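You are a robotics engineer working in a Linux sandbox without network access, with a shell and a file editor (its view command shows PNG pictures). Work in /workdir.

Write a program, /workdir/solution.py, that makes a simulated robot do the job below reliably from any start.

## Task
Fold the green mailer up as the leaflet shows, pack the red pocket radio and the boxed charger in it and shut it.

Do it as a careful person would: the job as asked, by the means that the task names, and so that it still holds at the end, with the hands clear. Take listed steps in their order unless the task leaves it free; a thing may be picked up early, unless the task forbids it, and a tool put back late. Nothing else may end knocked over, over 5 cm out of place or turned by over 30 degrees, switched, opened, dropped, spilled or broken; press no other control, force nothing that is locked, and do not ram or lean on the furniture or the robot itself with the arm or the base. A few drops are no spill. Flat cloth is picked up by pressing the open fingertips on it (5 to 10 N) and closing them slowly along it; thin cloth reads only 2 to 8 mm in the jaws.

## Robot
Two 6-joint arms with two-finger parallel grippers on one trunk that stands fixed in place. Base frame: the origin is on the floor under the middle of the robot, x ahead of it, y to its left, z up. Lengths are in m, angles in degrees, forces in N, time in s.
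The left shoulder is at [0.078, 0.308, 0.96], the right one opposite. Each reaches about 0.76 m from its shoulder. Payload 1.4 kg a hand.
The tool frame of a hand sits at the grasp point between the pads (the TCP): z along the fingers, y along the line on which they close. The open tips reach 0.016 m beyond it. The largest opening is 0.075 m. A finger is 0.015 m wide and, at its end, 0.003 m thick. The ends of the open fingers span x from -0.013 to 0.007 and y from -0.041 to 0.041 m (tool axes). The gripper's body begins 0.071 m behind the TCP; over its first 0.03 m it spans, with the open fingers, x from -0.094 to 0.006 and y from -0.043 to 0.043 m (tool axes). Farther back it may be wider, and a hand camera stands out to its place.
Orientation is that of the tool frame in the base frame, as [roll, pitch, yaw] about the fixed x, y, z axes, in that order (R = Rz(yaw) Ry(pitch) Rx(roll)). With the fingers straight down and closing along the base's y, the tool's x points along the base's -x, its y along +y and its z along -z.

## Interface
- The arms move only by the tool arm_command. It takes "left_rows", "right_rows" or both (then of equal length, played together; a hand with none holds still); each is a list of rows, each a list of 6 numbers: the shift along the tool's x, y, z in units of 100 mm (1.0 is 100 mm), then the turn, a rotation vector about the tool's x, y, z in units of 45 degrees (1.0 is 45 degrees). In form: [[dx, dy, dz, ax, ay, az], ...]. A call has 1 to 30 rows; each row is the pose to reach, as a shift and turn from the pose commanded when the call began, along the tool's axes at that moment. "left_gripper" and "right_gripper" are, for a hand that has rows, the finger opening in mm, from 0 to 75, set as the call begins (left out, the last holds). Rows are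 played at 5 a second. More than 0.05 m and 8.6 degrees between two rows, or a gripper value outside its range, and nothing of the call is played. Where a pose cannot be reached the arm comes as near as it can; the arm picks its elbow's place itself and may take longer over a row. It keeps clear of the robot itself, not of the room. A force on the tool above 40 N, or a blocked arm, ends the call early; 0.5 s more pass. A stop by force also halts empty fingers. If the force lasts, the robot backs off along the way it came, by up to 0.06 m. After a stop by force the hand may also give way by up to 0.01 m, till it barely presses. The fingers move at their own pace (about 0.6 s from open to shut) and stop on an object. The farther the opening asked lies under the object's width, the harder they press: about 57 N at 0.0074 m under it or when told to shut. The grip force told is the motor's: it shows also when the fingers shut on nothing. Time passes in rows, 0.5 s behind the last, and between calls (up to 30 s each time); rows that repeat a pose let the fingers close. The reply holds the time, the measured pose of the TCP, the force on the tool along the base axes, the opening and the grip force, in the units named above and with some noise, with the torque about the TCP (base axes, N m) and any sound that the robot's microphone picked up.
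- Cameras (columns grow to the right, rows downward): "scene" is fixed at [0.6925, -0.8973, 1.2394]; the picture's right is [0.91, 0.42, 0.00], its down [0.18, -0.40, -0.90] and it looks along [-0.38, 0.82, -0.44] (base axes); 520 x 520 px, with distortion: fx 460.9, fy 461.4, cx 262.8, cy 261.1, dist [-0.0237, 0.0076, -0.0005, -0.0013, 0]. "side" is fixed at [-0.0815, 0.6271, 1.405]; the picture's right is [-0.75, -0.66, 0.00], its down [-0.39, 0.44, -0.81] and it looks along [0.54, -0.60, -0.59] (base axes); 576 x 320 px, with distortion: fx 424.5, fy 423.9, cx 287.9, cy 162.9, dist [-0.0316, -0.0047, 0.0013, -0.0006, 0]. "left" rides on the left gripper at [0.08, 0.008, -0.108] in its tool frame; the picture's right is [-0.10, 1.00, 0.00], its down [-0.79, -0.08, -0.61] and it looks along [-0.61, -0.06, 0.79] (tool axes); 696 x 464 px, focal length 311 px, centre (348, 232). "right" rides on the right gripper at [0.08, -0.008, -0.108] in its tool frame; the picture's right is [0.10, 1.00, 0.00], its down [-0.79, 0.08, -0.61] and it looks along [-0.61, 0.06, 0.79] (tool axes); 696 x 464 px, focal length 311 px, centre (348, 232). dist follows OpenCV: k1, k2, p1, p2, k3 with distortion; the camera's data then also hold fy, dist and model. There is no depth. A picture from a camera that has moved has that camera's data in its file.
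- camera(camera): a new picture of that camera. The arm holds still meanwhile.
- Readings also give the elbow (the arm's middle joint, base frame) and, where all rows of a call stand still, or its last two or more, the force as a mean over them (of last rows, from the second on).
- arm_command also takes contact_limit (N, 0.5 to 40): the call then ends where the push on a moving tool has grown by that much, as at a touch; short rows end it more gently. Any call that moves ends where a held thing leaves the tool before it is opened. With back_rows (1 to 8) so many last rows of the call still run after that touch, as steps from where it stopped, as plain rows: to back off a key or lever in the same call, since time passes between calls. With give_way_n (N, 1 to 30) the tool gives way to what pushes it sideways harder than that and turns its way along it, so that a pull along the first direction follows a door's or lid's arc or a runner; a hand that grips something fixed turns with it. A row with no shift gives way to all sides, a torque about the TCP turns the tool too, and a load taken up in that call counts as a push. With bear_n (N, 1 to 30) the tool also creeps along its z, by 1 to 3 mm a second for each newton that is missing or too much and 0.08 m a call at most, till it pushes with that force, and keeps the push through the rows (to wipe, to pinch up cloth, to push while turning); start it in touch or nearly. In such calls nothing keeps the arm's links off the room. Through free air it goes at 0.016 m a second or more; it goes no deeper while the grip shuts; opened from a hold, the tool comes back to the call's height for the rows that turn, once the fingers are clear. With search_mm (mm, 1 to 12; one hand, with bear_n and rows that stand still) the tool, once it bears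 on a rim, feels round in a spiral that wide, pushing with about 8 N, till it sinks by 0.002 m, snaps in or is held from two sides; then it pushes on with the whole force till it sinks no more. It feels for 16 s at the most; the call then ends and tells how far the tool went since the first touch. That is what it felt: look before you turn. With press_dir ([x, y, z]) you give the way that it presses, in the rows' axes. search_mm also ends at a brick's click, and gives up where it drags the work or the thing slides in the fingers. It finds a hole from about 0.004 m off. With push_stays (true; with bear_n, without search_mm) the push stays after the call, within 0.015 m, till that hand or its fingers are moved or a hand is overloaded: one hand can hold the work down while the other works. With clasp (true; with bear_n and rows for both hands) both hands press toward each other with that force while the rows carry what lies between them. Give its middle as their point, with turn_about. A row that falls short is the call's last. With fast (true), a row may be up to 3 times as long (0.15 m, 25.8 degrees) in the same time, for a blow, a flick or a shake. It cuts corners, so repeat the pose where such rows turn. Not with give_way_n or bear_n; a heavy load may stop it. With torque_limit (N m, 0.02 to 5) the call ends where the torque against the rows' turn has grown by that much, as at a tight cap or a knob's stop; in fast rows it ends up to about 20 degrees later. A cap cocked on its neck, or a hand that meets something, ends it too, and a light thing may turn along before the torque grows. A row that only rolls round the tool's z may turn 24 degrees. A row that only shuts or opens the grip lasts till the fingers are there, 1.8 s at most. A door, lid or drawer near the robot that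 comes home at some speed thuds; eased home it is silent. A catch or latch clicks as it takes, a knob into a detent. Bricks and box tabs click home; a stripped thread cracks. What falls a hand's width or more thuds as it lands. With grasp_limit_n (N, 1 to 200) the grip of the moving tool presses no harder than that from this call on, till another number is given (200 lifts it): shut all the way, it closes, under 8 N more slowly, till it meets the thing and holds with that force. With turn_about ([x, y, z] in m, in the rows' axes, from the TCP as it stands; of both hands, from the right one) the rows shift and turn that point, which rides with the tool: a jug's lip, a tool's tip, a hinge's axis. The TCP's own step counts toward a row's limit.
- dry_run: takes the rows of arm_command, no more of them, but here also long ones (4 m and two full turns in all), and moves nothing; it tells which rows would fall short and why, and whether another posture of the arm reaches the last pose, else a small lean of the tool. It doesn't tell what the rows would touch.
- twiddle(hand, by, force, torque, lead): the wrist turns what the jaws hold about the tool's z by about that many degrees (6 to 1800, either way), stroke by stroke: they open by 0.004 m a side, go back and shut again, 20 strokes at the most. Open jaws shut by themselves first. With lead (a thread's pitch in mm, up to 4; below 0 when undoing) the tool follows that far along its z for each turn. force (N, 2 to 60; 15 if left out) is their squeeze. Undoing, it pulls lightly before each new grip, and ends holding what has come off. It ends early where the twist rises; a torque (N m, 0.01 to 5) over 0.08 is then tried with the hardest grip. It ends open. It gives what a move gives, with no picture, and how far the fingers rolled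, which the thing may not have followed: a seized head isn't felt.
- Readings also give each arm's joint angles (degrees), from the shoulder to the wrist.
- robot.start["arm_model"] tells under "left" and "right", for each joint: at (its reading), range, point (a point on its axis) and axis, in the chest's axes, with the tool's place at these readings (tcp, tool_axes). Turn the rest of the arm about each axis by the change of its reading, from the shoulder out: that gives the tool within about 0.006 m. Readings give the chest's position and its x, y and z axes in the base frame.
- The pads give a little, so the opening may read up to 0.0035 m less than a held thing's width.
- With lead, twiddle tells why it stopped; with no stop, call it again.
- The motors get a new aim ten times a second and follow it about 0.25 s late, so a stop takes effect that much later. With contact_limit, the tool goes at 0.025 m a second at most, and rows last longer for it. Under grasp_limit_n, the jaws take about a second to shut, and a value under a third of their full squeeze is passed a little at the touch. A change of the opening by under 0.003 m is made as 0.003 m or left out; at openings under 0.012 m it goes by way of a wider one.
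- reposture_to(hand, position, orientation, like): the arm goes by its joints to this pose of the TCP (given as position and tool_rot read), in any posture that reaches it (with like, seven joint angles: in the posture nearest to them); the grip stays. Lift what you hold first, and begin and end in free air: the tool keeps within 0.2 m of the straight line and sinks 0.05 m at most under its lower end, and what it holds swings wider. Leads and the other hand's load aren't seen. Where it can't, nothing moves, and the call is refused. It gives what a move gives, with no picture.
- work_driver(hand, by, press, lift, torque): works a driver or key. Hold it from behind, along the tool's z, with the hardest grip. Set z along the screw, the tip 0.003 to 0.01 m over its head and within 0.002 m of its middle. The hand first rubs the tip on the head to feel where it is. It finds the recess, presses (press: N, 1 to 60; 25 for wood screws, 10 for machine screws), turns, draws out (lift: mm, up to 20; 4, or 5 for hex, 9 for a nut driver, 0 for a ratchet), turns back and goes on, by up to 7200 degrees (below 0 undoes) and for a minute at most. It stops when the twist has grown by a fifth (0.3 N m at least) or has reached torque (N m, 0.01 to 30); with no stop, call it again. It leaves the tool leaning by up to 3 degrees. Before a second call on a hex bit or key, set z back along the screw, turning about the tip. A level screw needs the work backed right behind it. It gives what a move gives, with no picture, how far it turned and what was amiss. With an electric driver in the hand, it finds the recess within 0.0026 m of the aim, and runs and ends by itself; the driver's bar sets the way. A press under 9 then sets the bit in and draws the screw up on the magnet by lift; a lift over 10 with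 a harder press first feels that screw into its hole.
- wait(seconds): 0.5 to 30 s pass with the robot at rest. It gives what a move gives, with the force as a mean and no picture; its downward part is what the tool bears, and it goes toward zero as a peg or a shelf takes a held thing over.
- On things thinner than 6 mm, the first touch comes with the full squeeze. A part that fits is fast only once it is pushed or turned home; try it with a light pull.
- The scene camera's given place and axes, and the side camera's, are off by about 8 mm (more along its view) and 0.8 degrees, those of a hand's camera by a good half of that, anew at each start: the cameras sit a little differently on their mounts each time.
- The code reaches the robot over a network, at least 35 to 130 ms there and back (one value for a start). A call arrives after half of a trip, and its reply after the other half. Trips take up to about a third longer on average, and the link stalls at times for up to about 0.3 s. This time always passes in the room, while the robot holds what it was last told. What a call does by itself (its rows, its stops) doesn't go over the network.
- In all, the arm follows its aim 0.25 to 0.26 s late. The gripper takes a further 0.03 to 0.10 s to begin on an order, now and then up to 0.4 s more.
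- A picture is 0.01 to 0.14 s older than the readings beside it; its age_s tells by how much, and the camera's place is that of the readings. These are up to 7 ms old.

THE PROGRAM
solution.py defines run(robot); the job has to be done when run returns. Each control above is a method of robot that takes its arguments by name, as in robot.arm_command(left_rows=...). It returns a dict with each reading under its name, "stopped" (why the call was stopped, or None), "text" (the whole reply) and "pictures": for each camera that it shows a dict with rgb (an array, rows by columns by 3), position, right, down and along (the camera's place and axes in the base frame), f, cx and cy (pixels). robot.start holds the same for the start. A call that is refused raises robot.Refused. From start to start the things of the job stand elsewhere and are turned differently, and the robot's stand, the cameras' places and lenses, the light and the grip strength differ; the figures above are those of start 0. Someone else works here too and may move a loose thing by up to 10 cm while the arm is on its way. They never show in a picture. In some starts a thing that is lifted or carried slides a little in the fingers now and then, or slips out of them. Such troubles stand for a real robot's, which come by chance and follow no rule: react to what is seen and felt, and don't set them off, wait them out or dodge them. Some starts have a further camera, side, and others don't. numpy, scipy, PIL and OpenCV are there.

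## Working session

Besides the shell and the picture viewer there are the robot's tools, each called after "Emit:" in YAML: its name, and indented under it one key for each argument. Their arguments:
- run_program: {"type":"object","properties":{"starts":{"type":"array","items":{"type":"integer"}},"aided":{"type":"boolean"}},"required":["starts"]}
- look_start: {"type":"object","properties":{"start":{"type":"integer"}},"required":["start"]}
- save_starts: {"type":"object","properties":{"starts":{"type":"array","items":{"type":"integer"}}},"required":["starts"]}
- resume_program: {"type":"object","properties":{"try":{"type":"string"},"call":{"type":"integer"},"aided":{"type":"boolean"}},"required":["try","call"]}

Start 0 reads:
time: 0.0
left_position: [0.2902, 0.4203, 0.9795]
left_tool_rot: [179.4, 0.2, -179.9]
left_force: [0.2, -0.1, -0.4]
left_moment: [0.0, 0.0, -0.01]
left_grip_width: 0.075
left_finger_force: 0.1
left_joint angles: [-23.4, 5.5, 0.0, 98.9, 75.2, 90.5, -23.3]
left_elbow: [0.102, 0.3181, 1.223]
right_position: [0.2267, -0.502, 0.974]
right_tool_rot: [-179.3, -0.1, 179.8]
right_force: [0.1, -0.2, 0.6]
right_moment: [0.01, -0.01, 0.03]
right_grip_width: 0.075
right_finger_force: 0.1
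right_joint angles: [-43.5, 4.0, 0.0, 102.0, 73.7, 90.6, -43.3]
right_elbow: [0.0882, -0.3259, 1.2228]
chest position: [0.0, 0.0001, 0.9602]
chest axes: [[1.0, 0.0004, 0.0], [-0.0004, 1.0, 0.0], [0.0, 0.0, 1.0]]
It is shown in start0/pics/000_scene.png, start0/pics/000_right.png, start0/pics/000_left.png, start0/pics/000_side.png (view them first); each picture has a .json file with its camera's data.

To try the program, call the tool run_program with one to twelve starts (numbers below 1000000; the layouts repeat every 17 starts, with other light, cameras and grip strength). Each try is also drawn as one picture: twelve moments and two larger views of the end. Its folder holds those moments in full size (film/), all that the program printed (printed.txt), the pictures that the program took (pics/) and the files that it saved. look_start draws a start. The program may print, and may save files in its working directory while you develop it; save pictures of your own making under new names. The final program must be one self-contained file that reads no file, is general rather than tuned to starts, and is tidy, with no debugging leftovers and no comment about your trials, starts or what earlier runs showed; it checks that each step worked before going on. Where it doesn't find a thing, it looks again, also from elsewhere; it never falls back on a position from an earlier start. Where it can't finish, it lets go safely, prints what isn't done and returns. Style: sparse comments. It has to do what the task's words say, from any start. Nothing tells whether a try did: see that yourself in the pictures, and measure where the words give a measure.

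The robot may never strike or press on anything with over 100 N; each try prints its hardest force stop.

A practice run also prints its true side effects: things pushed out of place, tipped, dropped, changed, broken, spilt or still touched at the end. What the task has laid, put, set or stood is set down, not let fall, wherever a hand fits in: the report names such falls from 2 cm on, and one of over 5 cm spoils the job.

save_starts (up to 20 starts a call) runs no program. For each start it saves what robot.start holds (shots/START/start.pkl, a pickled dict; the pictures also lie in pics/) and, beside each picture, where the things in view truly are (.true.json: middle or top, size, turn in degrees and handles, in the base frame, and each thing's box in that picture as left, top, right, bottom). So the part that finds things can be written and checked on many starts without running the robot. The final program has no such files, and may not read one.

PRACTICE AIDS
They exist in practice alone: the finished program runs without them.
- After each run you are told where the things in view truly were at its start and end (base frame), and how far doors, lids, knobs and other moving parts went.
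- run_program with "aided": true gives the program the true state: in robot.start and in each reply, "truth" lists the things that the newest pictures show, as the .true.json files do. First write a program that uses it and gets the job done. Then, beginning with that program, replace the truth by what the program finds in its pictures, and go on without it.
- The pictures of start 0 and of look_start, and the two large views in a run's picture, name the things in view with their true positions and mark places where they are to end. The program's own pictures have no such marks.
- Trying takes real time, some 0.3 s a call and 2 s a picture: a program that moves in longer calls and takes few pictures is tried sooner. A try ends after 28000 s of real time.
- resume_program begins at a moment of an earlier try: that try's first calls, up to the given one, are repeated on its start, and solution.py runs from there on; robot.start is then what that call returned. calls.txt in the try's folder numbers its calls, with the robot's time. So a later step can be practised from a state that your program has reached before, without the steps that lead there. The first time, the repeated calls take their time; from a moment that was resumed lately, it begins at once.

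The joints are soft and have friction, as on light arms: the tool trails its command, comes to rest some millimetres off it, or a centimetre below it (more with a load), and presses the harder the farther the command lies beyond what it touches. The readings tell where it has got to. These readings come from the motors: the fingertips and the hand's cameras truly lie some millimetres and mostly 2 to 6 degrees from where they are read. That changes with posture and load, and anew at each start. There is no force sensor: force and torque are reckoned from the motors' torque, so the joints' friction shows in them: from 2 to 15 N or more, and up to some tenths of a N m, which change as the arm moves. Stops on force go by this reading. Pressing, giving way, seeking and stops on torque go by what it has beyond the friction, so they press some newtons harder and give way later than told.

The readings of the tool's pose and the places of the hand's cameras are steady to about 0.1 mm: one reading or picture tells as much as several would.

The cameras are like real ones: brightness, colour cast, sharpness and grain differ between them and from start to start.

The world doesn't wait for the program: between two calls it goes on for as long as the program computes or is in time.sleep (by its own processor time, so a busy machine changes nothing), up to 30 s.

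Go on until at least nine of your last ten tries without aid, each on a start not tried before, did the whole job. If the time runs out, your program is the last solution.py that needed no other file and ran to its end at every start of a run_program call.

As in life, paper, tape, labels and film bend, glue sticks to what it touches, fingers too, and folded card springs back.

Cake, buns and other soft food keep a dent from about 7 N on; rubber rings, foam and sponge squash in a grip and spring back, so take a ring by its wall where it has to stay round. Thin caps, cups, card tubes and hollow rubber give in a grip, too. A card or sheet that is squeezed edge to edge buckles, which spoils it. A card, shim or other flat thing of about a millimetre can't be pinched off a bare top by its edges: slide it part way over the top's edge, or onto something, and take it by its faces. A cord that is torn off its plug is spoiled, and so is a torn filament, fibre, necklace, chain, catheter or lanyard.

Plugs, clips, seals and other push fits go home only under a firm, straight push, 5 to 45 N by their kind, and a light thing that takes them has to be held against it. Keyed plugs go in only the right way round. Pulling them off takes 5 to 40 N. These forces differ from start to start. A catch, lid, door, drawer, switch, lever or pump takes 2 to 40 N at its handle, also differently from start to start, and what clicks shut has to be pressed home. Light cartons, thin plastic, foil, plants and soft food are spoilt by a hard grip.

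```bash
cd /workdir; ls -laR . | head -50; for f in start0/pics/*.json; do echo $f; cat $f; echo; done; nproc; python3 --version
```

```text
.:
total 16
drwxr-xr-x  4 agent agent 4096 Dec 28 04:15 .
drwxr-xr-x 22 root  root  4096 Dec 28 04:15 ..
drwxr-xr-x  2 agent agent 4096 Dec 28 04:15 pics
drwxr-xr-x  3 agent agent 4096 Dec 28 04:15 start0

./pics:
total 8
drwxr-xr-x 2 agent agent 4096 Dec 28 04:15 .
drwxr-xr-x 4 agent agent 4096 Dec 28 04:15 ..

./start0:
total 12
drwxr-xr-x 3 agent agent 4096 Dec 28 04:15 .
drwxr-xr-x 4 agent agent 4096 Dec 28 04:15 ..
drwxr-xr-x 2 agent agent 4096 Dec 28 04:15 pics

./start0/pics:
total 1556
drwxr-xr-x 2 agent agent   4096 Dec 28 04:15 .
drwxr-xr-x 3 agent agent   4096 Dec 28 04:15 ..
-rw-r--r-- 1 agent agent    198 Jan  1  1970 000_left.json
-rw-r--r-- 1 agent agent 446128 Jan  1  1970 000_left.png
-rw-r--r-- 1 agent agent    197 Jan  1  1970 000_right.json
-rw-r--r-- 1 agent agent 384610 Jan  1  1970 000_right.png
-rw-r--r-- 1 agent agent    277 Jan  1  1970 000_scene.json
-rw-r--r-- 1 agent agent 438179 Jan  1  1970 000_scene.png
-rw-r--r-- 1 agent agent    278 Jan  1  1970 000_side.json
-rw-r--r-- 1 agent agent 296179 Jan  1  1970 000_side.png
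start0/pics/000_left.json
{"position": [0.2098, 0.4261, 1.0871], "right": [0.096, 0.9953, 0.0115], "down": [0.7857, -0.0829, 0.6131], "along": [0.6111, -0.0498, -0.7899], "f": 310.6, "cx": 348.0, "cy": 232.0, "age_s": 0.042}
start0/pics/000_right.json
{"position": [0.1474, -0.5083, 1.0818], "right": [-0.094, 0.9955, -0.0109], "down": [0.789, 0.0812, 0.6091], "along": [0.6073, 0.0487, -0.793], "f": 310.6, "cx": 348.0, "cy": 232.0, "age_s": 0.026}
start0/pics/000_scene.json
{"position": [0.6925, -0.8973, 1.2394], "right": [0.9085, 0.4179, 0.0], "down": [0.1844, -0.4009, -0.8974], "along": [-0.375, 0.8153, -0.4413], "f": 460.9, "cx": 262.8, "cy": 261.1, "fy": 461.4, "dist": [-0.0237, 0.0076, -0.0005, -0.0013, 0], "model": "radial", "age_s": 0.051}
start0/pics/000_side.json
{"position": [-0.0815, 0.6271, 1.405], "right": [-0.747, -0.6648, 0.0], "down": [-0.3921, 0.4405, -0.8076], "along": [0.5369, -0.6033, -0.5897], "f": 424.5, "cx": 287.9, "cy": 162.9, "fy": 423.9, "dist": [-0.0316, -0.0047, 0.0013, -0.0006, 0], "model": "radial", "age_s": 0.045}
2
Python 3.13.15
```

View /workdir/start0/pics/000_scene.png

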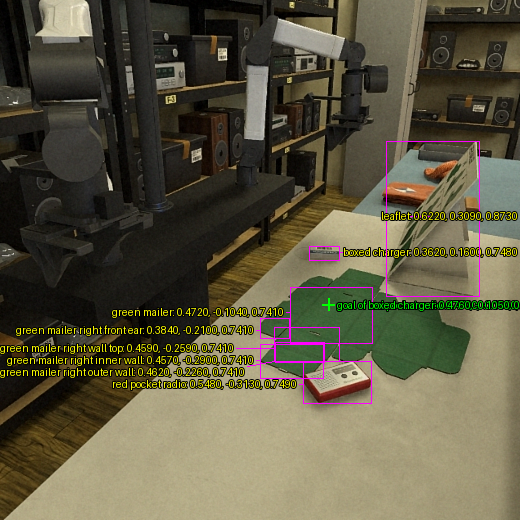

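View /workdir/start0/pics/000_right.png

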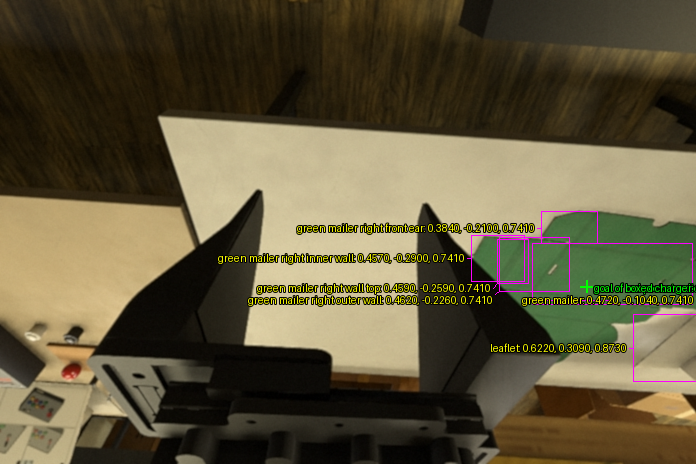

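View /workdir/start0/pics/000_left.png

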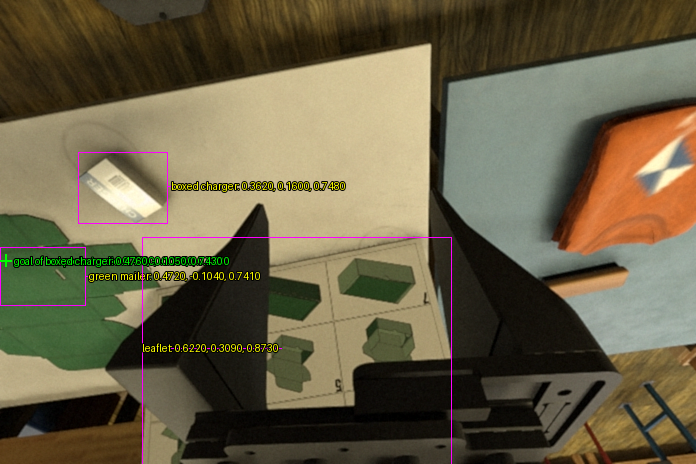

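View /workdir/start0/pics/000_side.png

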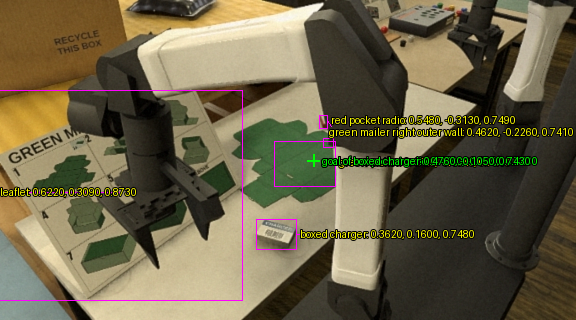

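Emit:
save_starts:
  starts: [0,1,2,3,4,5,6,7,8,9,10,11,12,13,14,15,16]

```text
shots/0: start.pkl, pics/000_scene.true.json, pics/000_right.true.json, pics/000_left.true.json, pics/000_side.true.json
shots/1: start.pkl, pics/000_scene.true.json, pics/000_right.true.json, pics/000_left.true.json, pics/000_side.true.json
shots/2: start.pkl, pics/000_scene.true.json, pics/000_right.true.json, pics/000_left.true.json, pics/000_side.true.json
shots/3: start.pkl, pics/000_scene.true.json, pics/000_right.true.json, pics/000_left.true.json, pics/000_side.true.json
shots/4: start.pkl, pics/000_scene.true.json, pics/000_right.true.json, pics/000_left.true.json, pics/000_side.true.json
shots/5: start.pkl, pics/000_scene.true.json, pics/000_right.true.json, pics/000_left.true.json, pics/000_side.true.json
shots/6: start.pkl, pics/000_scene.true.json, pics/000_right.true.json, pics/000_left.true.json, pics/000_side.true.json
shots/7: start.pkl, pics/000_scene.true.json, pics/000_right.true.json, pics/000_left.true.json, pics/000_side.true.json
shots/8: start.pkl, pics/000_scene.true.json, pics/000_right.true.json, pics/000_left.true.json, pics/000_side.true.json
shots/9: start.pkl, pics/000_scene.true.json, pics/000_right.true.json, pics/000_left.true.json, pics/000_side.true.json
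shots/10: start.pkl, pics/000_scene.true.json, pics/000_right.true.json, pics/000_left.true.json, pics/000_side.true.json
shots/11: start.pkl, pics/000_scene.true.json, pics/000_right.true.json, pics/000_left.true.json, pics/000_side.true.json
shots/12: start.pkl, pics/000_scene.true.json, pics/000_right.true.json, pics/000_left.true.json, pics/000_side.true.json
shots/13: start.pkl, pics/000_scene.true.json, pics/000_right.true.json, pics/000_left.true.json, pics/000_side.true.json
shots/14: start.pkl, pics/000_scene.true.json, pics/000_right.true.json, pics/000_left.true.json, pics/000_side.true.json
shots/15: start.pkl, pics/000_scene.true.json, pics/000_right.true.json, pics/000_left.true.json, pics/000_side.true.json
shots/16: start.pkl, pics/000_scene.true.json, pics/000_right.true.json, pics/000_left.true.json, pics/000_side.true.json
```

```bash
cd /workdir; ls shots/0 shots/0/pics shots/1/pics; cat shots/0/pics/000_scene.true.json; echo; cat shots/0/pics/000_left.true.json; python3 -c "
import pickle
d=pickle.load(open('shots/0/start.pkl','rb'))
for k,v in d.items():
    if k!='pictures': print(k,':',v)
print({k:list(v.keys()) for k,v in d['pictures'].items()})
"; pip list 2>/dev/null
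```

```text
shots/0:
pics
start.pkl

shots/0/pics:
000_left.json
000_left.png
000_left.true.json
000_right.json
000_right.png
000_right.true.json
000_scene.json
000_scene.png
000_scene.true.json
000_side.json
000_side.png
000_side.true.json

shots/1/pics:
000_left.json
000_left.png
000_left.true.json
000_right.json
000_right.png
000_right.true.json
000_scene.json
000_scene.png
000_scene.true.json
000_side.json
000_side.png
000_side.true.json
{"time_s": 0.0, "things": [{"name": "green mailer", "centre": [0.472, -0.104, 0.741], "size": [0.186, 0.103, 0.003], "yaw": -95.0, "tilt": 0, "foot_top_z": [0.74, 0.743], "box": [290, 287, 372, 343]}, {"name": "red pocket radio", "centre": [0.548, -0.313, 0.749], "size": [0.098, 0.056, 0.018], "yaw": 49.0, "tilt": 0, "foot_top_z": [0.74, 0.758], "box": [303, 361, 371, 403]}, {"name": "green mailer inside", "top": [0.476, -0.105, 0.743], "size": [0.142, 0.076], "yaw": -95.0}, {"name": "boxed charger", "centre": [0.362, 0.16, 0.748], "size": [0.075, 0.048, 0.017], "yaw": -160.0, "tilt": 0, "foot_top_z": [0.74, 0.757], "box": [309, 246, 339, 260]}, {"name": "leaflet", "centre": [0.622, 0.309, 0.873], "size": [0.42, 0.193, 0.265], "yaw": -86.0, "tilt": 0, "foot_top_z": [0.74, 1.005], "box": [386, 141, 479, 296]}, {"name": "green mailer right inner wall", "centre": [0.457, -0.29, 0.741], "handles": [[0.455, -0.311, 0.741]], "moves": "turns", "axis": [-1.0, 0.08, 0.0], "pivot": [0.459, -0.262, 0.741], "now": -0.0, "shut_open": [90.0, 0.0], "box": [260, 344, 323, 378]}, {"name": "green mailer right front ear", "centre": [0.384, -0.21, 0.741], "handles": [[0.387, -0.227, 0.741]], "moves": "turns", "axis": [-1.0, 0.08, 0.0], "pivot": [0.384, -0.187, 0.741], "now": -0.0, "shut_open": [90.0, 0.0], "box": [260, 318, 289, 338]}, {"name": "green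 mailer right wall top", "centre": [0.459, -0.259, 0.741], "moves": "turns", "axis": [-1.0, 0.08, 0.0], "pivot": [0.46, -0.255, 0.741], "now": -0.0, "shut_open": [90.0, 0.0], "box": [275, 342, 324, 362]}, {"name": "green mailer right outer wall", "centre": [0.462, -0.226, 0.741], "moves": "turns", "axis": [-1.0, 0.08, 0.0], "pivot": [0.465, -0.197, 0.741], "now": -0.0, "shut_open": [90.0, 0.0], "box": [274, 327, 339, 361]}]}
{"time_s": 0.0, "things": [{"name": "green mailer", "centre": [0.472, -0.104, 0.741], "size": [0.186, 0.103, 0.003], "yaw": -95.0, "tilt": 0, "foot_top_z": [0.74, 0.743], "box": [0, 247, 85, 305]}, {"name": "red pocket radio", "centre": [0.548, -0.313, 0.749], "size": [0.098, 0.056, 0.018], "yaw": 49.0, "tilt": 0, "foot_top_z": [0.74, 0.758]}, {"name": "green mailer inside", "top": [0.476, -0.105, 0.743], "size": [0.142, 0.076], "yaw": -95.0}, {"name": "boxed charger", "centre": [0.362, 0.16, 0.748], "size": [0.075, 0.048, 0.017], "yaw": -160.0, "tilt": 0, "foot_top_z": [0.74, 0.757], "box": [78, 152, 167, 223]}, {"name": "leaflet", "centre": [0.622, 0.309, 0.873], "size": [0.42, 0.193, 0.265], "yaw": -86.0, "tilt": 0, "foot_top_z": [0.74, 1.005], "box": [142, 237, 451, 464]}, {"name": "green mailer right inner wall", "centre": [0.457, -0.29, 0.741], "handles": [[0.455, -0.311, 0.741]], "moves": "turns", "axis": [-1.0, 0.08, 0.0], "pivot": [0.459, -0.262, 0.741], "now": -0.0, "shut_open": [90.0, 0.0]}, {"name": "green mailer right front ear", "centre": [0.384, -0.21, 0.741], "handles": [[0.387, -0.227, 0.741]], "moves": "turns", "axis": [-1.0, 0.08, 0.0], "pivot": [0.384, -0.187, 0.741], "now": -0.0, "shut_open": [90.0, 0.0]}, {"name": "green mailer right wall top", "centre": [0.459, -0.259, 0.741], "moves": "turns", "axis": [-1.0, 0.08, 0.0], "pivot":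 [0.46, -0.255, 0.741], "now": -0.0, "shut_open": [90.0, 0.0]}, {"name": "green mailer right outer wall", "centre": [0.462, -0.226, 0.741], "moves": "turns", "axis": [-1.0, 0.08, 0.0], "pivot": [0.465, -0.197, 0.741], "now": -0.0, "shut_open": [90.0, 0.0]}]}stopped : None
text : time: 0.0
left_position: [0.2902, 0.4203, 0.9795]
left_tool_rot: [179.4, 0.2, -179.9]
left_force: [0.2, -0.1, -0.4]
left_moment: [0.0, 0.0, -0.01]
left_grip_width: 0.075
left_finger_force: 0.1
left_joint angles: [-23.4, 5.5, 0.0, 98.9, 75.2, 90.5, -23.3]
left_elbow: [0.102, 0.3181, 1.223]
right_position: [0.2267, -0.502, 0.974]
right_tool_rot: [-179.3, -0.1, 179.8]
right_force: [0.1, -0.2, 0.6]
right_moment: [0.01, -0.01, 0.03]
right_grip_width: 0.075
right_finger_force: 0.1
right_joint angles: [-43.5, 4.0, 0.0, 102.0, 73.7, 90.6, -43.3]
right_elbow: [0.0882, -0.3259, 1.2228]
chest position: [0.0, 0.0001, 0.9602]
chest axes: [[1.0, 0.0004, 0.0], [-0.0004, 1.0, 0.0], [0.0, 0.0, 1.0]]
time : 0.0
left_position : [0.2902, 0.4203, 0.9795]
left_tool_rot : [179.4, 0.2, -179.9]
left_force : [0.2, -0.1, -0.4]
left_moment : [0.0, 0.0, -0.01]
left_grip_width : 0.075
left_finger_force : 0.1
left_joint angles : [-23.4, 5.5, 0.0, 98.9, 75.2, 90.5, -23.3]
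left_elbow : [0.102, 0.3181, 1.223]
right_position : [0.2267, -0.502, 0.974]
right_tool_rot : [-179.3, -0.1, 179.8]
right_force : [0.1, -0.2, 0.6]
right_moment : [0.01, -0.01, 0.03]
right_grip_width : 0.075
right_finger_force : 0.1
right_joint angles : [-43.5, 4.0, 0.0, 102.0, 73.7, 90.6, -43.3]
right_elbow : [0.0882, -0.3259, 1.2228]
chest position : [0.0, 0.0001, 0.9602]
chest axes : [[1.0, 0.0004, 0.0], [-0.0004, 1.0, 0.0], [0.0, 0.0, 1.0]]
arm_model : {'left': {'at': [-23.37, 5.51, 0.0, 98.9, 75.18, 90.53, -23.26], 'range': [[-148.0, 173.0], [-88.0, 118.0], [0.0, 0.0], [2.0, 175.0], [-88.0, 88.0], [2.0, 178.0], [-118.0, 118.0]], 'point': [[0.06, 0.3, -0.0409], [0.0784, 0.3079, 0.0], [0.0784, 0.3079, 0.0], [0.1017, 0.318, 0.2628], [0.3332, 0.418, 0.2599], [0.3699, 0.4339, 0.1862], [0.3338, 0.4186, 0.1506]], 'axis': [[0.0, 0.0, -1.0], [-0.3966, 0.918, 0.0], [0.0, 0.0, 0.0], [-0.3966, 0.918, 0.0], [-0.3966, 0.918, 0.0], [0.918, 0.3966, 0.0071], [-0.0028, -0.0112, 0.9999]], 'slides': [False, False, False, False, False, False, False], 'tcp': [0.2901, 0.42, 0.0195], 'tool_axes': [[-1.0, -0.0018, -0.0029], [-0.0019, 0.9999, 0.0112], [0.0028, 0.0112, -0.9999]]}, 'right': {'at': [-43.53, 3.96, 0.0, 101.95, 73.72, 90.56, -43.34], 'range': [[-148.0, 173.0], [-88.0, 118.0], [0.0, 0.0], [2.0, 175.0], [-88.0, 88.0], [2.0, 178.0], [-118.0, 118.0]], 'point': [[0.06, -0.3, -0.0409], [0.0745, -0.3138, 0.0], [0.0745, -0.3138, 0.0], [0.0877, -0.3263, 0.2634], [0.2705, -0.4999, 0.2539], [0.2994, -0.5275, 0.1802], [0.2707, -0.5007, 0.1446]], 'axis': [[0.0, 0.0, 1.0], [0.6887, 0.725, 0.0], [0.0, 0.0, 0.0], [0.6887, 0.725, 0.0], [0.6887, 0.725, 0.0], [-0.725, 0.6887, -0.0065], [-0.002, -0.0116, -0.9999]], 'slides': [False, False, False, False, False, False, False], 'tcp': [0.2265, -0.502, 0.0137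], 'tool_axes': [[-1.0, 0.0033, 0.002], [0.0032, 0.9999, -0.0116], [-0.002, -0.0116, -0.9999]]}}
{'scene': ['position', 'right', 'down', 'along', 'f', 'cx', 'cy', 'fy', 'dist', 'model', 'age_s', 'rgb'], 'right': ['position', 'right', 'down', 'along', 'f', 'cx', 'cy', 'age_s', 'rgb'], 'left': ['position', 'right', 'down', 'along', 'f', 'cx', 'cy', 'age_s', 'rgb'], 'side': ['position', 'right', 'down', 'along', 'f', 'cx', 'cy', 'fy', 'dist', 'model', 'age_s', 'rgb']}
```

```bash
cd /workdir; python3 -c "
import json,glob
for s in range(17):
    seen={}
    for f in sorted(glob.glob(f'shots/{s}/pics/*.true.json')):
        for t in json.load(open(f))['things']:
            seen[t['name']]=t
    print('---',s,[f.split('_')[1][:-4] for f in sorted(glob.glob(f'shots/{s}/pics/*.png'))])
    for n,t in seen.items():
        if 'moves' in t: continue
        print('  ',n,t.get('centre',t.get('top')),t.get('size'),t.get('yaw'))
    print('  ',[n[13:] for n,t in seen.items() if 'moves' in t])
"; python3 -c "
import numpy, scipy, cv2, PIL; print(numpy.__version__, scipy.__version__, cv2.__version__, PIL.__version__)
import importlib
for m in ['mujoco','matplotlib','skimage','numba','torch','sklearn']:
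    try: importlib.import_module(m); print(m,'ok')
    except Exception as e: print(m,'no')
"; which gcc g++; free -g
```

```text
--- 0 ['left', 'right', 'scene', 'side']
   green mailer [0.472, -0.104, 0.741] [0.186, 0.103, 0.003] -95.0
   red pocket radio [0.548, -0.313, 0.749] [0.098, 0.056, 0.018] 49.0
   green mailer inside [0.476, -0.105, 0.743] [0.142, 0.076] -95.0
   boxed charger [0.362, 0.16, 0.748] [0.075, 0.048, 0.017] -160.0
   leaflet [0.622, 0.309, 0.873] [0.42, 0.193, 0.265] -86.0
   ['right inner wall', 'right front ear', 'right wall top', 'right outer wall']
--- 1 ['left', 'right', 'scene', 'side']
   green mailer [0.384, 0.005, 0.741] [0.186, 0.103, 0.003] -78.0
   red pocket radio [0.618, -0.226, 0.749] [0.098, 0.056, 0.018] -123.0
   green mailer inside [0.388, 0.006, 0.743] [0.142, 0.076] -78.0
   boxed charger [0.407, 0.428, 0.748] [0.075, 0.048, 0.017] 91.0
   ['left inner wall', 'left wall top', 'left outer wall', 'left back ear', 'left front ear', 'left lid wing', 'back wall', 'front wall', 'lid', 'tuck flap', 'right back ear', 'right outer wall']
--- 2 ['left', 'right', 'scene', 'side']
   green mailer [0.351, -0.083, 0.741] [0.186, 0.103, 0.003] -95.0
   red pocket radio [0.433, -0.367, 0.749] [0.098, 0.056, 0.018] -132.0
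   green mailer inside [0.355, -0.084, 0.743] [0.142, 0.076] -95.0
   boxed charger [0.308, 0.205, 0.748] [0.075, 0.048, 0.017] 44.0
   ['left front ear', 'right inner wall', 'right wall top', 'left outer wall', 'left wall top', 'right outer wall', 'left inner wall', 'right back ear', 'front wall', 'right front ear', 'right lid wing', 'left back ear']
--- 3 ['left', 'right', 'scene', 'side']
   green mailer [0.428, 0.02, 0.741] [0.186, 0.103, 0.003] -82.0
   red pocket radio [0.429, -0.362, 0.749] [0.098, 0.056, 0.018] 87.0
   green mailer inside [0.432, 0.02, 0.743] [0.142, 0.076] -82.0
   boxed charger [0.352, 0.433, 0.748] [0.075, 0.048, 0.017] -139.0
   ['right front ear', 'front wall', 'right outer wall', 'right wall top', 'right inner wall', 'left front ear', 'left inner wall', 'left wall top', 'left outer wall', 'right back ear', 'back wall', 'left back ear']
--- 4 ['left', 'right', 'scene', 'side']
   green mailer [0.424, 0.078, 0.741] [0.186, 0.103, 0.003] -96.0
   red pocket radio [0.549, -0.263, 0.749] [0.098, 0.056, 0.018] 76.0
   green mailer inside [0.428, 0.078, 0.743] [0.142, 0.076] -96.0
   boxed charger [0.523, 0.371, 0.748] [0.075, 0.048, 0.017] 39.0
   ['left inner wall', 'left front ear', 'left wall top', 'right inner wall', 'left outer wall']
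--- 5 ['left', 'right', 'scene', 'side']
   green mailer [0.385, -0.174, 0.741] [0.186, 0.103, 0.003] -128.0
   red pocket radio [0.474, -0.438, 0.749] [0.098, 0.056, 0.018] 69.0
   green mailer inside [0.388, -0.177, 0.743] [0.142, 0.076] -128.0
   boxed charger [0.427, 0.116, 0.748] [0.075, 0.048, 0.017] 74.0
   ['left front ear', 'front wall', 'left outer wall', 'right front ear', 'left wall top', 'left inner wall', 'right inner wall', 'right outer wall', 'left back ear', 'right wall top', 'back wall', 'right back ear']
--- 6 ['left', 'right', 'scene', 'side']
   green mailer [0.548, -0.133, 0.741] [0.186, 0.103, 0.003] 53.0
   red pocket radio [0.703, -0.307, 0.749] [0.098, 0.056, 0.018] -6.0
   green mailer inside [0.545, -0.13, 0.743] [0.142, 0.076] 53.0
   boxed charger [0.511, 0.251, 0.748] [0.075, 0.048, 0.017] 159.0
   ['left back ear', 'left inner wall', 'left wall top', 'left lid wing', 'left outer wall', 'left front ear', 'back wall', 'lid', 'tuck flap', 'front wall', 'right lid wing', 'right back ear']
--- 7 ['left', 'right', 'scene', 'side']
   green mailer [0.309, -0.064, 0.741] [0.186, 0.103, 0.003] 143.0
   red pocket radio [0.282, -0.352, 0.749] [0.098, 0.056, 0.018] -169.0
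   green mailer inside [0.307, -0.067, 0.743] [0.142, 0.076] 143.0
   boxed charger [0.287, 0.228, 0.748] [0.075, 0.048, 0.017] 105.0
   ['left back ear', 'left lid wing', 'right front ear', 'left wall top', 'left inner wall', 'left outer wall', 'right outer wall', 'right wall top', 'front wall', 'right inner wall', 'lid', 'back wall']
--- 8 ['left', 'right', 'scene', 'side']
   green mailer [0.349, -0.028, 0.741] [0.186, 0.103, 0.003] 20.0
   red pocket radio [0.359, -0.21, 0.749] [0.098, 0.056, 0.018] -178.0
   green mailer inside [0.348, -0.025, 0.743] [0.142, 0.076] 20.0
   boxed charger [0.275, 0.481, 0.748] [0.075, 0.048, 0.017] -109.0
   ['left front ear', 'front wall', 'left outer wall', 'left wall top', 'left inner wall', 'left back ear', 'back wall', 'right front ear', 'right outer wall', 'right back ear', 'left lid wing', 'right wall top']
--- 9 ['left', 'right', 'scene', 'side']
   green mailer [0.449, 0.108, 0.741] [0.186, 0.103, 0.003] -98.0
   red pocket radio [0.499, -0.193, 0.749] [0.098, 0.056, 0.018] 2.0
   green mailer inside [0.452, 0.108, 0.743] [0.142, 0.076] -98.0
   boxed charger [0.429, 0.379, 0.748] [0.075, 0.048, 0.017] 170.0
   ['left inner wall', 'left front ear', 'left wall top', 'right inner wall', 'left outer wall']
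--- 10 ['left', 'right', 'scene', 'side']
   green mailer [0.453, -0.157, 0.741] [0.186, 0.103, 0.003] -29.0
   red pocket radio [0.552, -0.461, 0.749] [0.098, 0.056, 0.018] 36.0
   green mailer inside [0.455, -0.154, 0.743] [0.142, 0.076] -29.0
   boxed charger [0.385, 0.223, 0.748] [0.075, 0.048, 0.017] -123.0
   ['left inner wall', 'left wall top', 'left back ear', 'left lid wing', 'left outer wall', 'left front ear', 'back wall', 'lid', 'tuck flap', 'front wall', 'right lid wing', 'right back ear']
--- 11 ['left', 'right', 'scene', 'side']
   green mailer [0.42, -0.029, 0.741] [0.186, 0.103, 0.003] -69.0
   red pocket radio [0.452, -0.304, 0.749] [0.098, 0.056, 0.018] 5.0
   green mailer inside [0.424, -0.028, 0.743] [0.142, 0.076] -69.0
   boxed charger [0.394, 0.233, 0.748] [0.075, 0.048, 0.017] -154.0
   leaflet [0.66, 0.366, 0.873] [0.42, 0.193, 0.265] -82.0
   ['right front ear', 'right wall top', 'right outer wall', 'front wall', 'right inner wall', 'right back ear', 'left front ear', 'back wall', 'left outer wall', 'right lid wing', 'left wall top']
--- 12 ['left', 'right', 'scene', 'side']
   green mailer [0.495, -0.19, 0.741] [0.186, 0.103, 0.003] 123.0
   red pocket radio [0.411, -0.461, 0.749] [0.098, 0.056, 0.018] 128.0
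   green mailer inside [0.491, -0.192, 0.743] [0.142, 0.076] 123.0
   boxed charger [0.497, 0.114, 0.748] [0.075, 0.048, 0.017] -28.0
   leaflet [0.683, 0.267, 0.873] [0.42, 0.193, 0.265] -95.0
   ['tuck flap', 'left lid wing', 'lid', 'left back ear']
--- 13 ['left', 'right', 'scene', 'side']
   green mailer [0.395, -0.043, 0.741] [0.186, 0.103, 0.003] 150.0
   red pocket radio [0.375, -0.462, 0.749] [0.098, 0.056, 0.018] -123.0
   green mailer inside [0.393, -0.046, 0.743] [0.142, 0.076] 150.0
   boxed charger [0.438, 0.331, 0.748] [0.075, 0.048, 0.017] -108.0
   ['right front ear', 'right wall top', 'right outer wall', 'right inner wall', 'front wall', 'right back ear', 'lid', 'back wall', 'right lid wing', 'tuck flap', 'left lid wing', 'left back ear']
--- 14 ['left', 'right', 'scene', 'side']
   green mailer [0.422, 0.001, 0.741] [0.186, 0.103, 0.003] -152.0
   red pocket radio [0.329, -0.261, 0.749] [0.098, 0.056, 0.018] 49.0
   green mailer inside [0.424, -0.003, 0.743] [0.142, 0.076] -152.0
   boxed charger [0.321, 0.423, 0.748] [0.075, 0.048, 0.017] 126.0
   ['right back ear', 'right wall top', 'right inner wall', 'right outer wall', 'right lid wing', 'right front ear', 'back wall', 'front wall', 'lid', 'left front ear', 'tuck flap', 'left back ear']
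--- 15 ['left', 'right', 'scene', 'side']
   green mailer [0.492, -0.008, 0.741] [0.186, 0.103, 0.003] 162.0
   red pocket radio [0.48, -0.429, 0.749] [0.098, 0.056, 0.018] 24.0
   green mailer inside [0.491, -0.012, 0.743] [0.142, 0.076] 162.0
   boxed charger [0.46, 0.198, 0.748] [0.075, 0.048, 0.017] -79.0
   leaflet [0.654, 0.356, 0.873] [0.42, 0.193, 0.265] -96.0
   folded orange t-shirt [0.45, 0.869, 0.73] [0.189, 0.229, 0.021] -91.0
   ['tuck flap', 'right front ear']
--- 16 ['left', 'right', 'scene', 'side']
   green mailer [0.465, 0.009, 0.741] [0.186, 0.103, 0.003] 61.0
   red pocket radio [0.582, -0.351, 0.749] [0.098, 0.056, 0.018] -176.0
   green mailer inside [0.461, 0.011, 0.743] [0.142, 0.076] 61.0
   boxed charger [0.462, 0.285, 0.748] [0.075, 0.048, 0.017] 22.0
   ['right lid wing', 'lid', 'right back ear', 'tuck flap', 'back wall', 'right outer wall', 'right wall top', 'right inner wall', 'left lid wing', 'left back ear', 'right front ear', 'front wall']
2.3.5 1.16.1 4.12.0 12.3.0
mujoco ok
matplotlib no
skimage no
numba no
torch no
sklearn no
               total        used        free      shared  buff/cache   available
Mem:               3           0           3           0           0           3
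Swap:              0           0           0which: no gcc in (/usr/local/sbin:/usr/local/bin:/usr/sbin:/usr/bin:/sbin:/bin)
which: no g++ in (/usr/local/sbin:/usr/local/bin:/usr/sbin:/usr/bin:/sbin:/bin)
```

```bash
cd /workdir; mkdir -p tmp; python3 -c "
from PIL import Image
ims=[Image.open(f'shots/{s}/pics/000_scene.png') for s in range(12)]
print([i.size for i in ims])
W=Image.new('RGB',(4*520,3*520))
for i,im in enumerate(ims): W.paste(im,((i%4)*520,(i//4)*520))
W.save('tmp/a.png')
"
```

```text
[(520, 520), (520, 520), (520, 520), (520, 520), (520, 520), (520, 520), (520, 520), (520, 520), (520, 520), (520, 520), (520, 520), (520, 520)]
```

View /workdir/tmp/a.png

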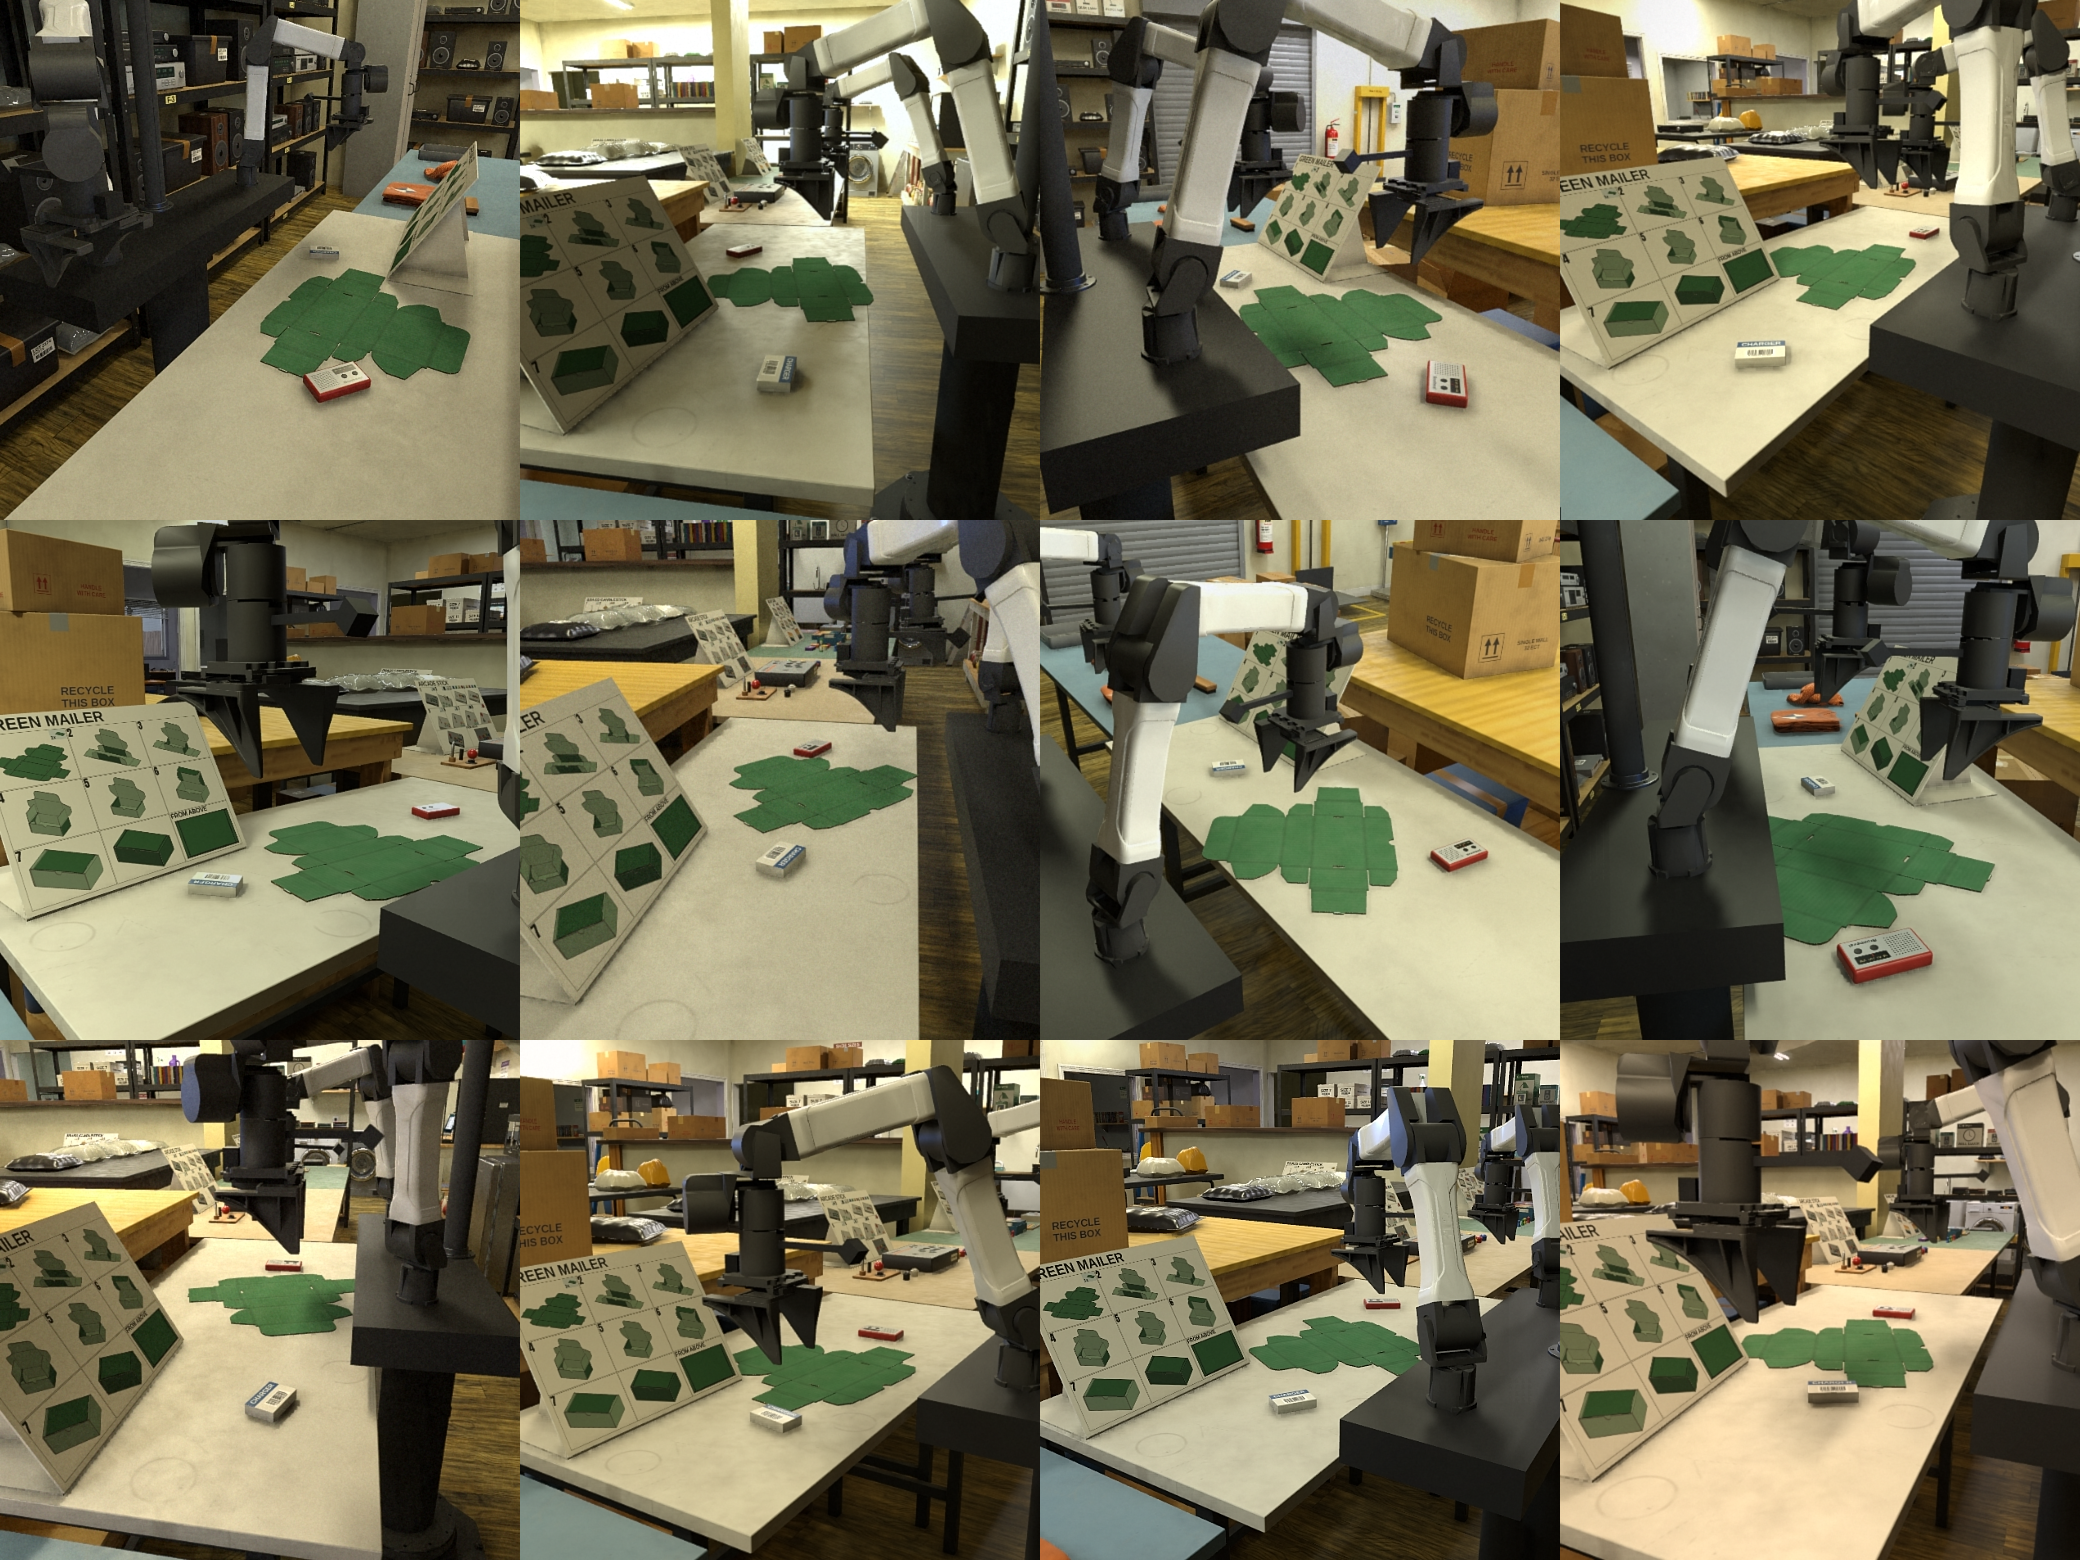

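```bash
cd /workdir; python3 -c "
from PIL import Image
ims=[Image.open(f'shots/{s}/pics/000_side.png') for s in range(17)]
W=Image.new('RGB',(3*576,6*320))
for i,im in enumerate(ims): W.paste(im,((i%3)*576,(i//3)*320))
W.save('tmp/a.png')
im=Image.open('shots/4/pics/000_scene.png').crop((0,170,270,410)).resize((1350,1200),Image.LANCZOS); im.save('tmp/b.png')
"
```

```text
(no output)
```

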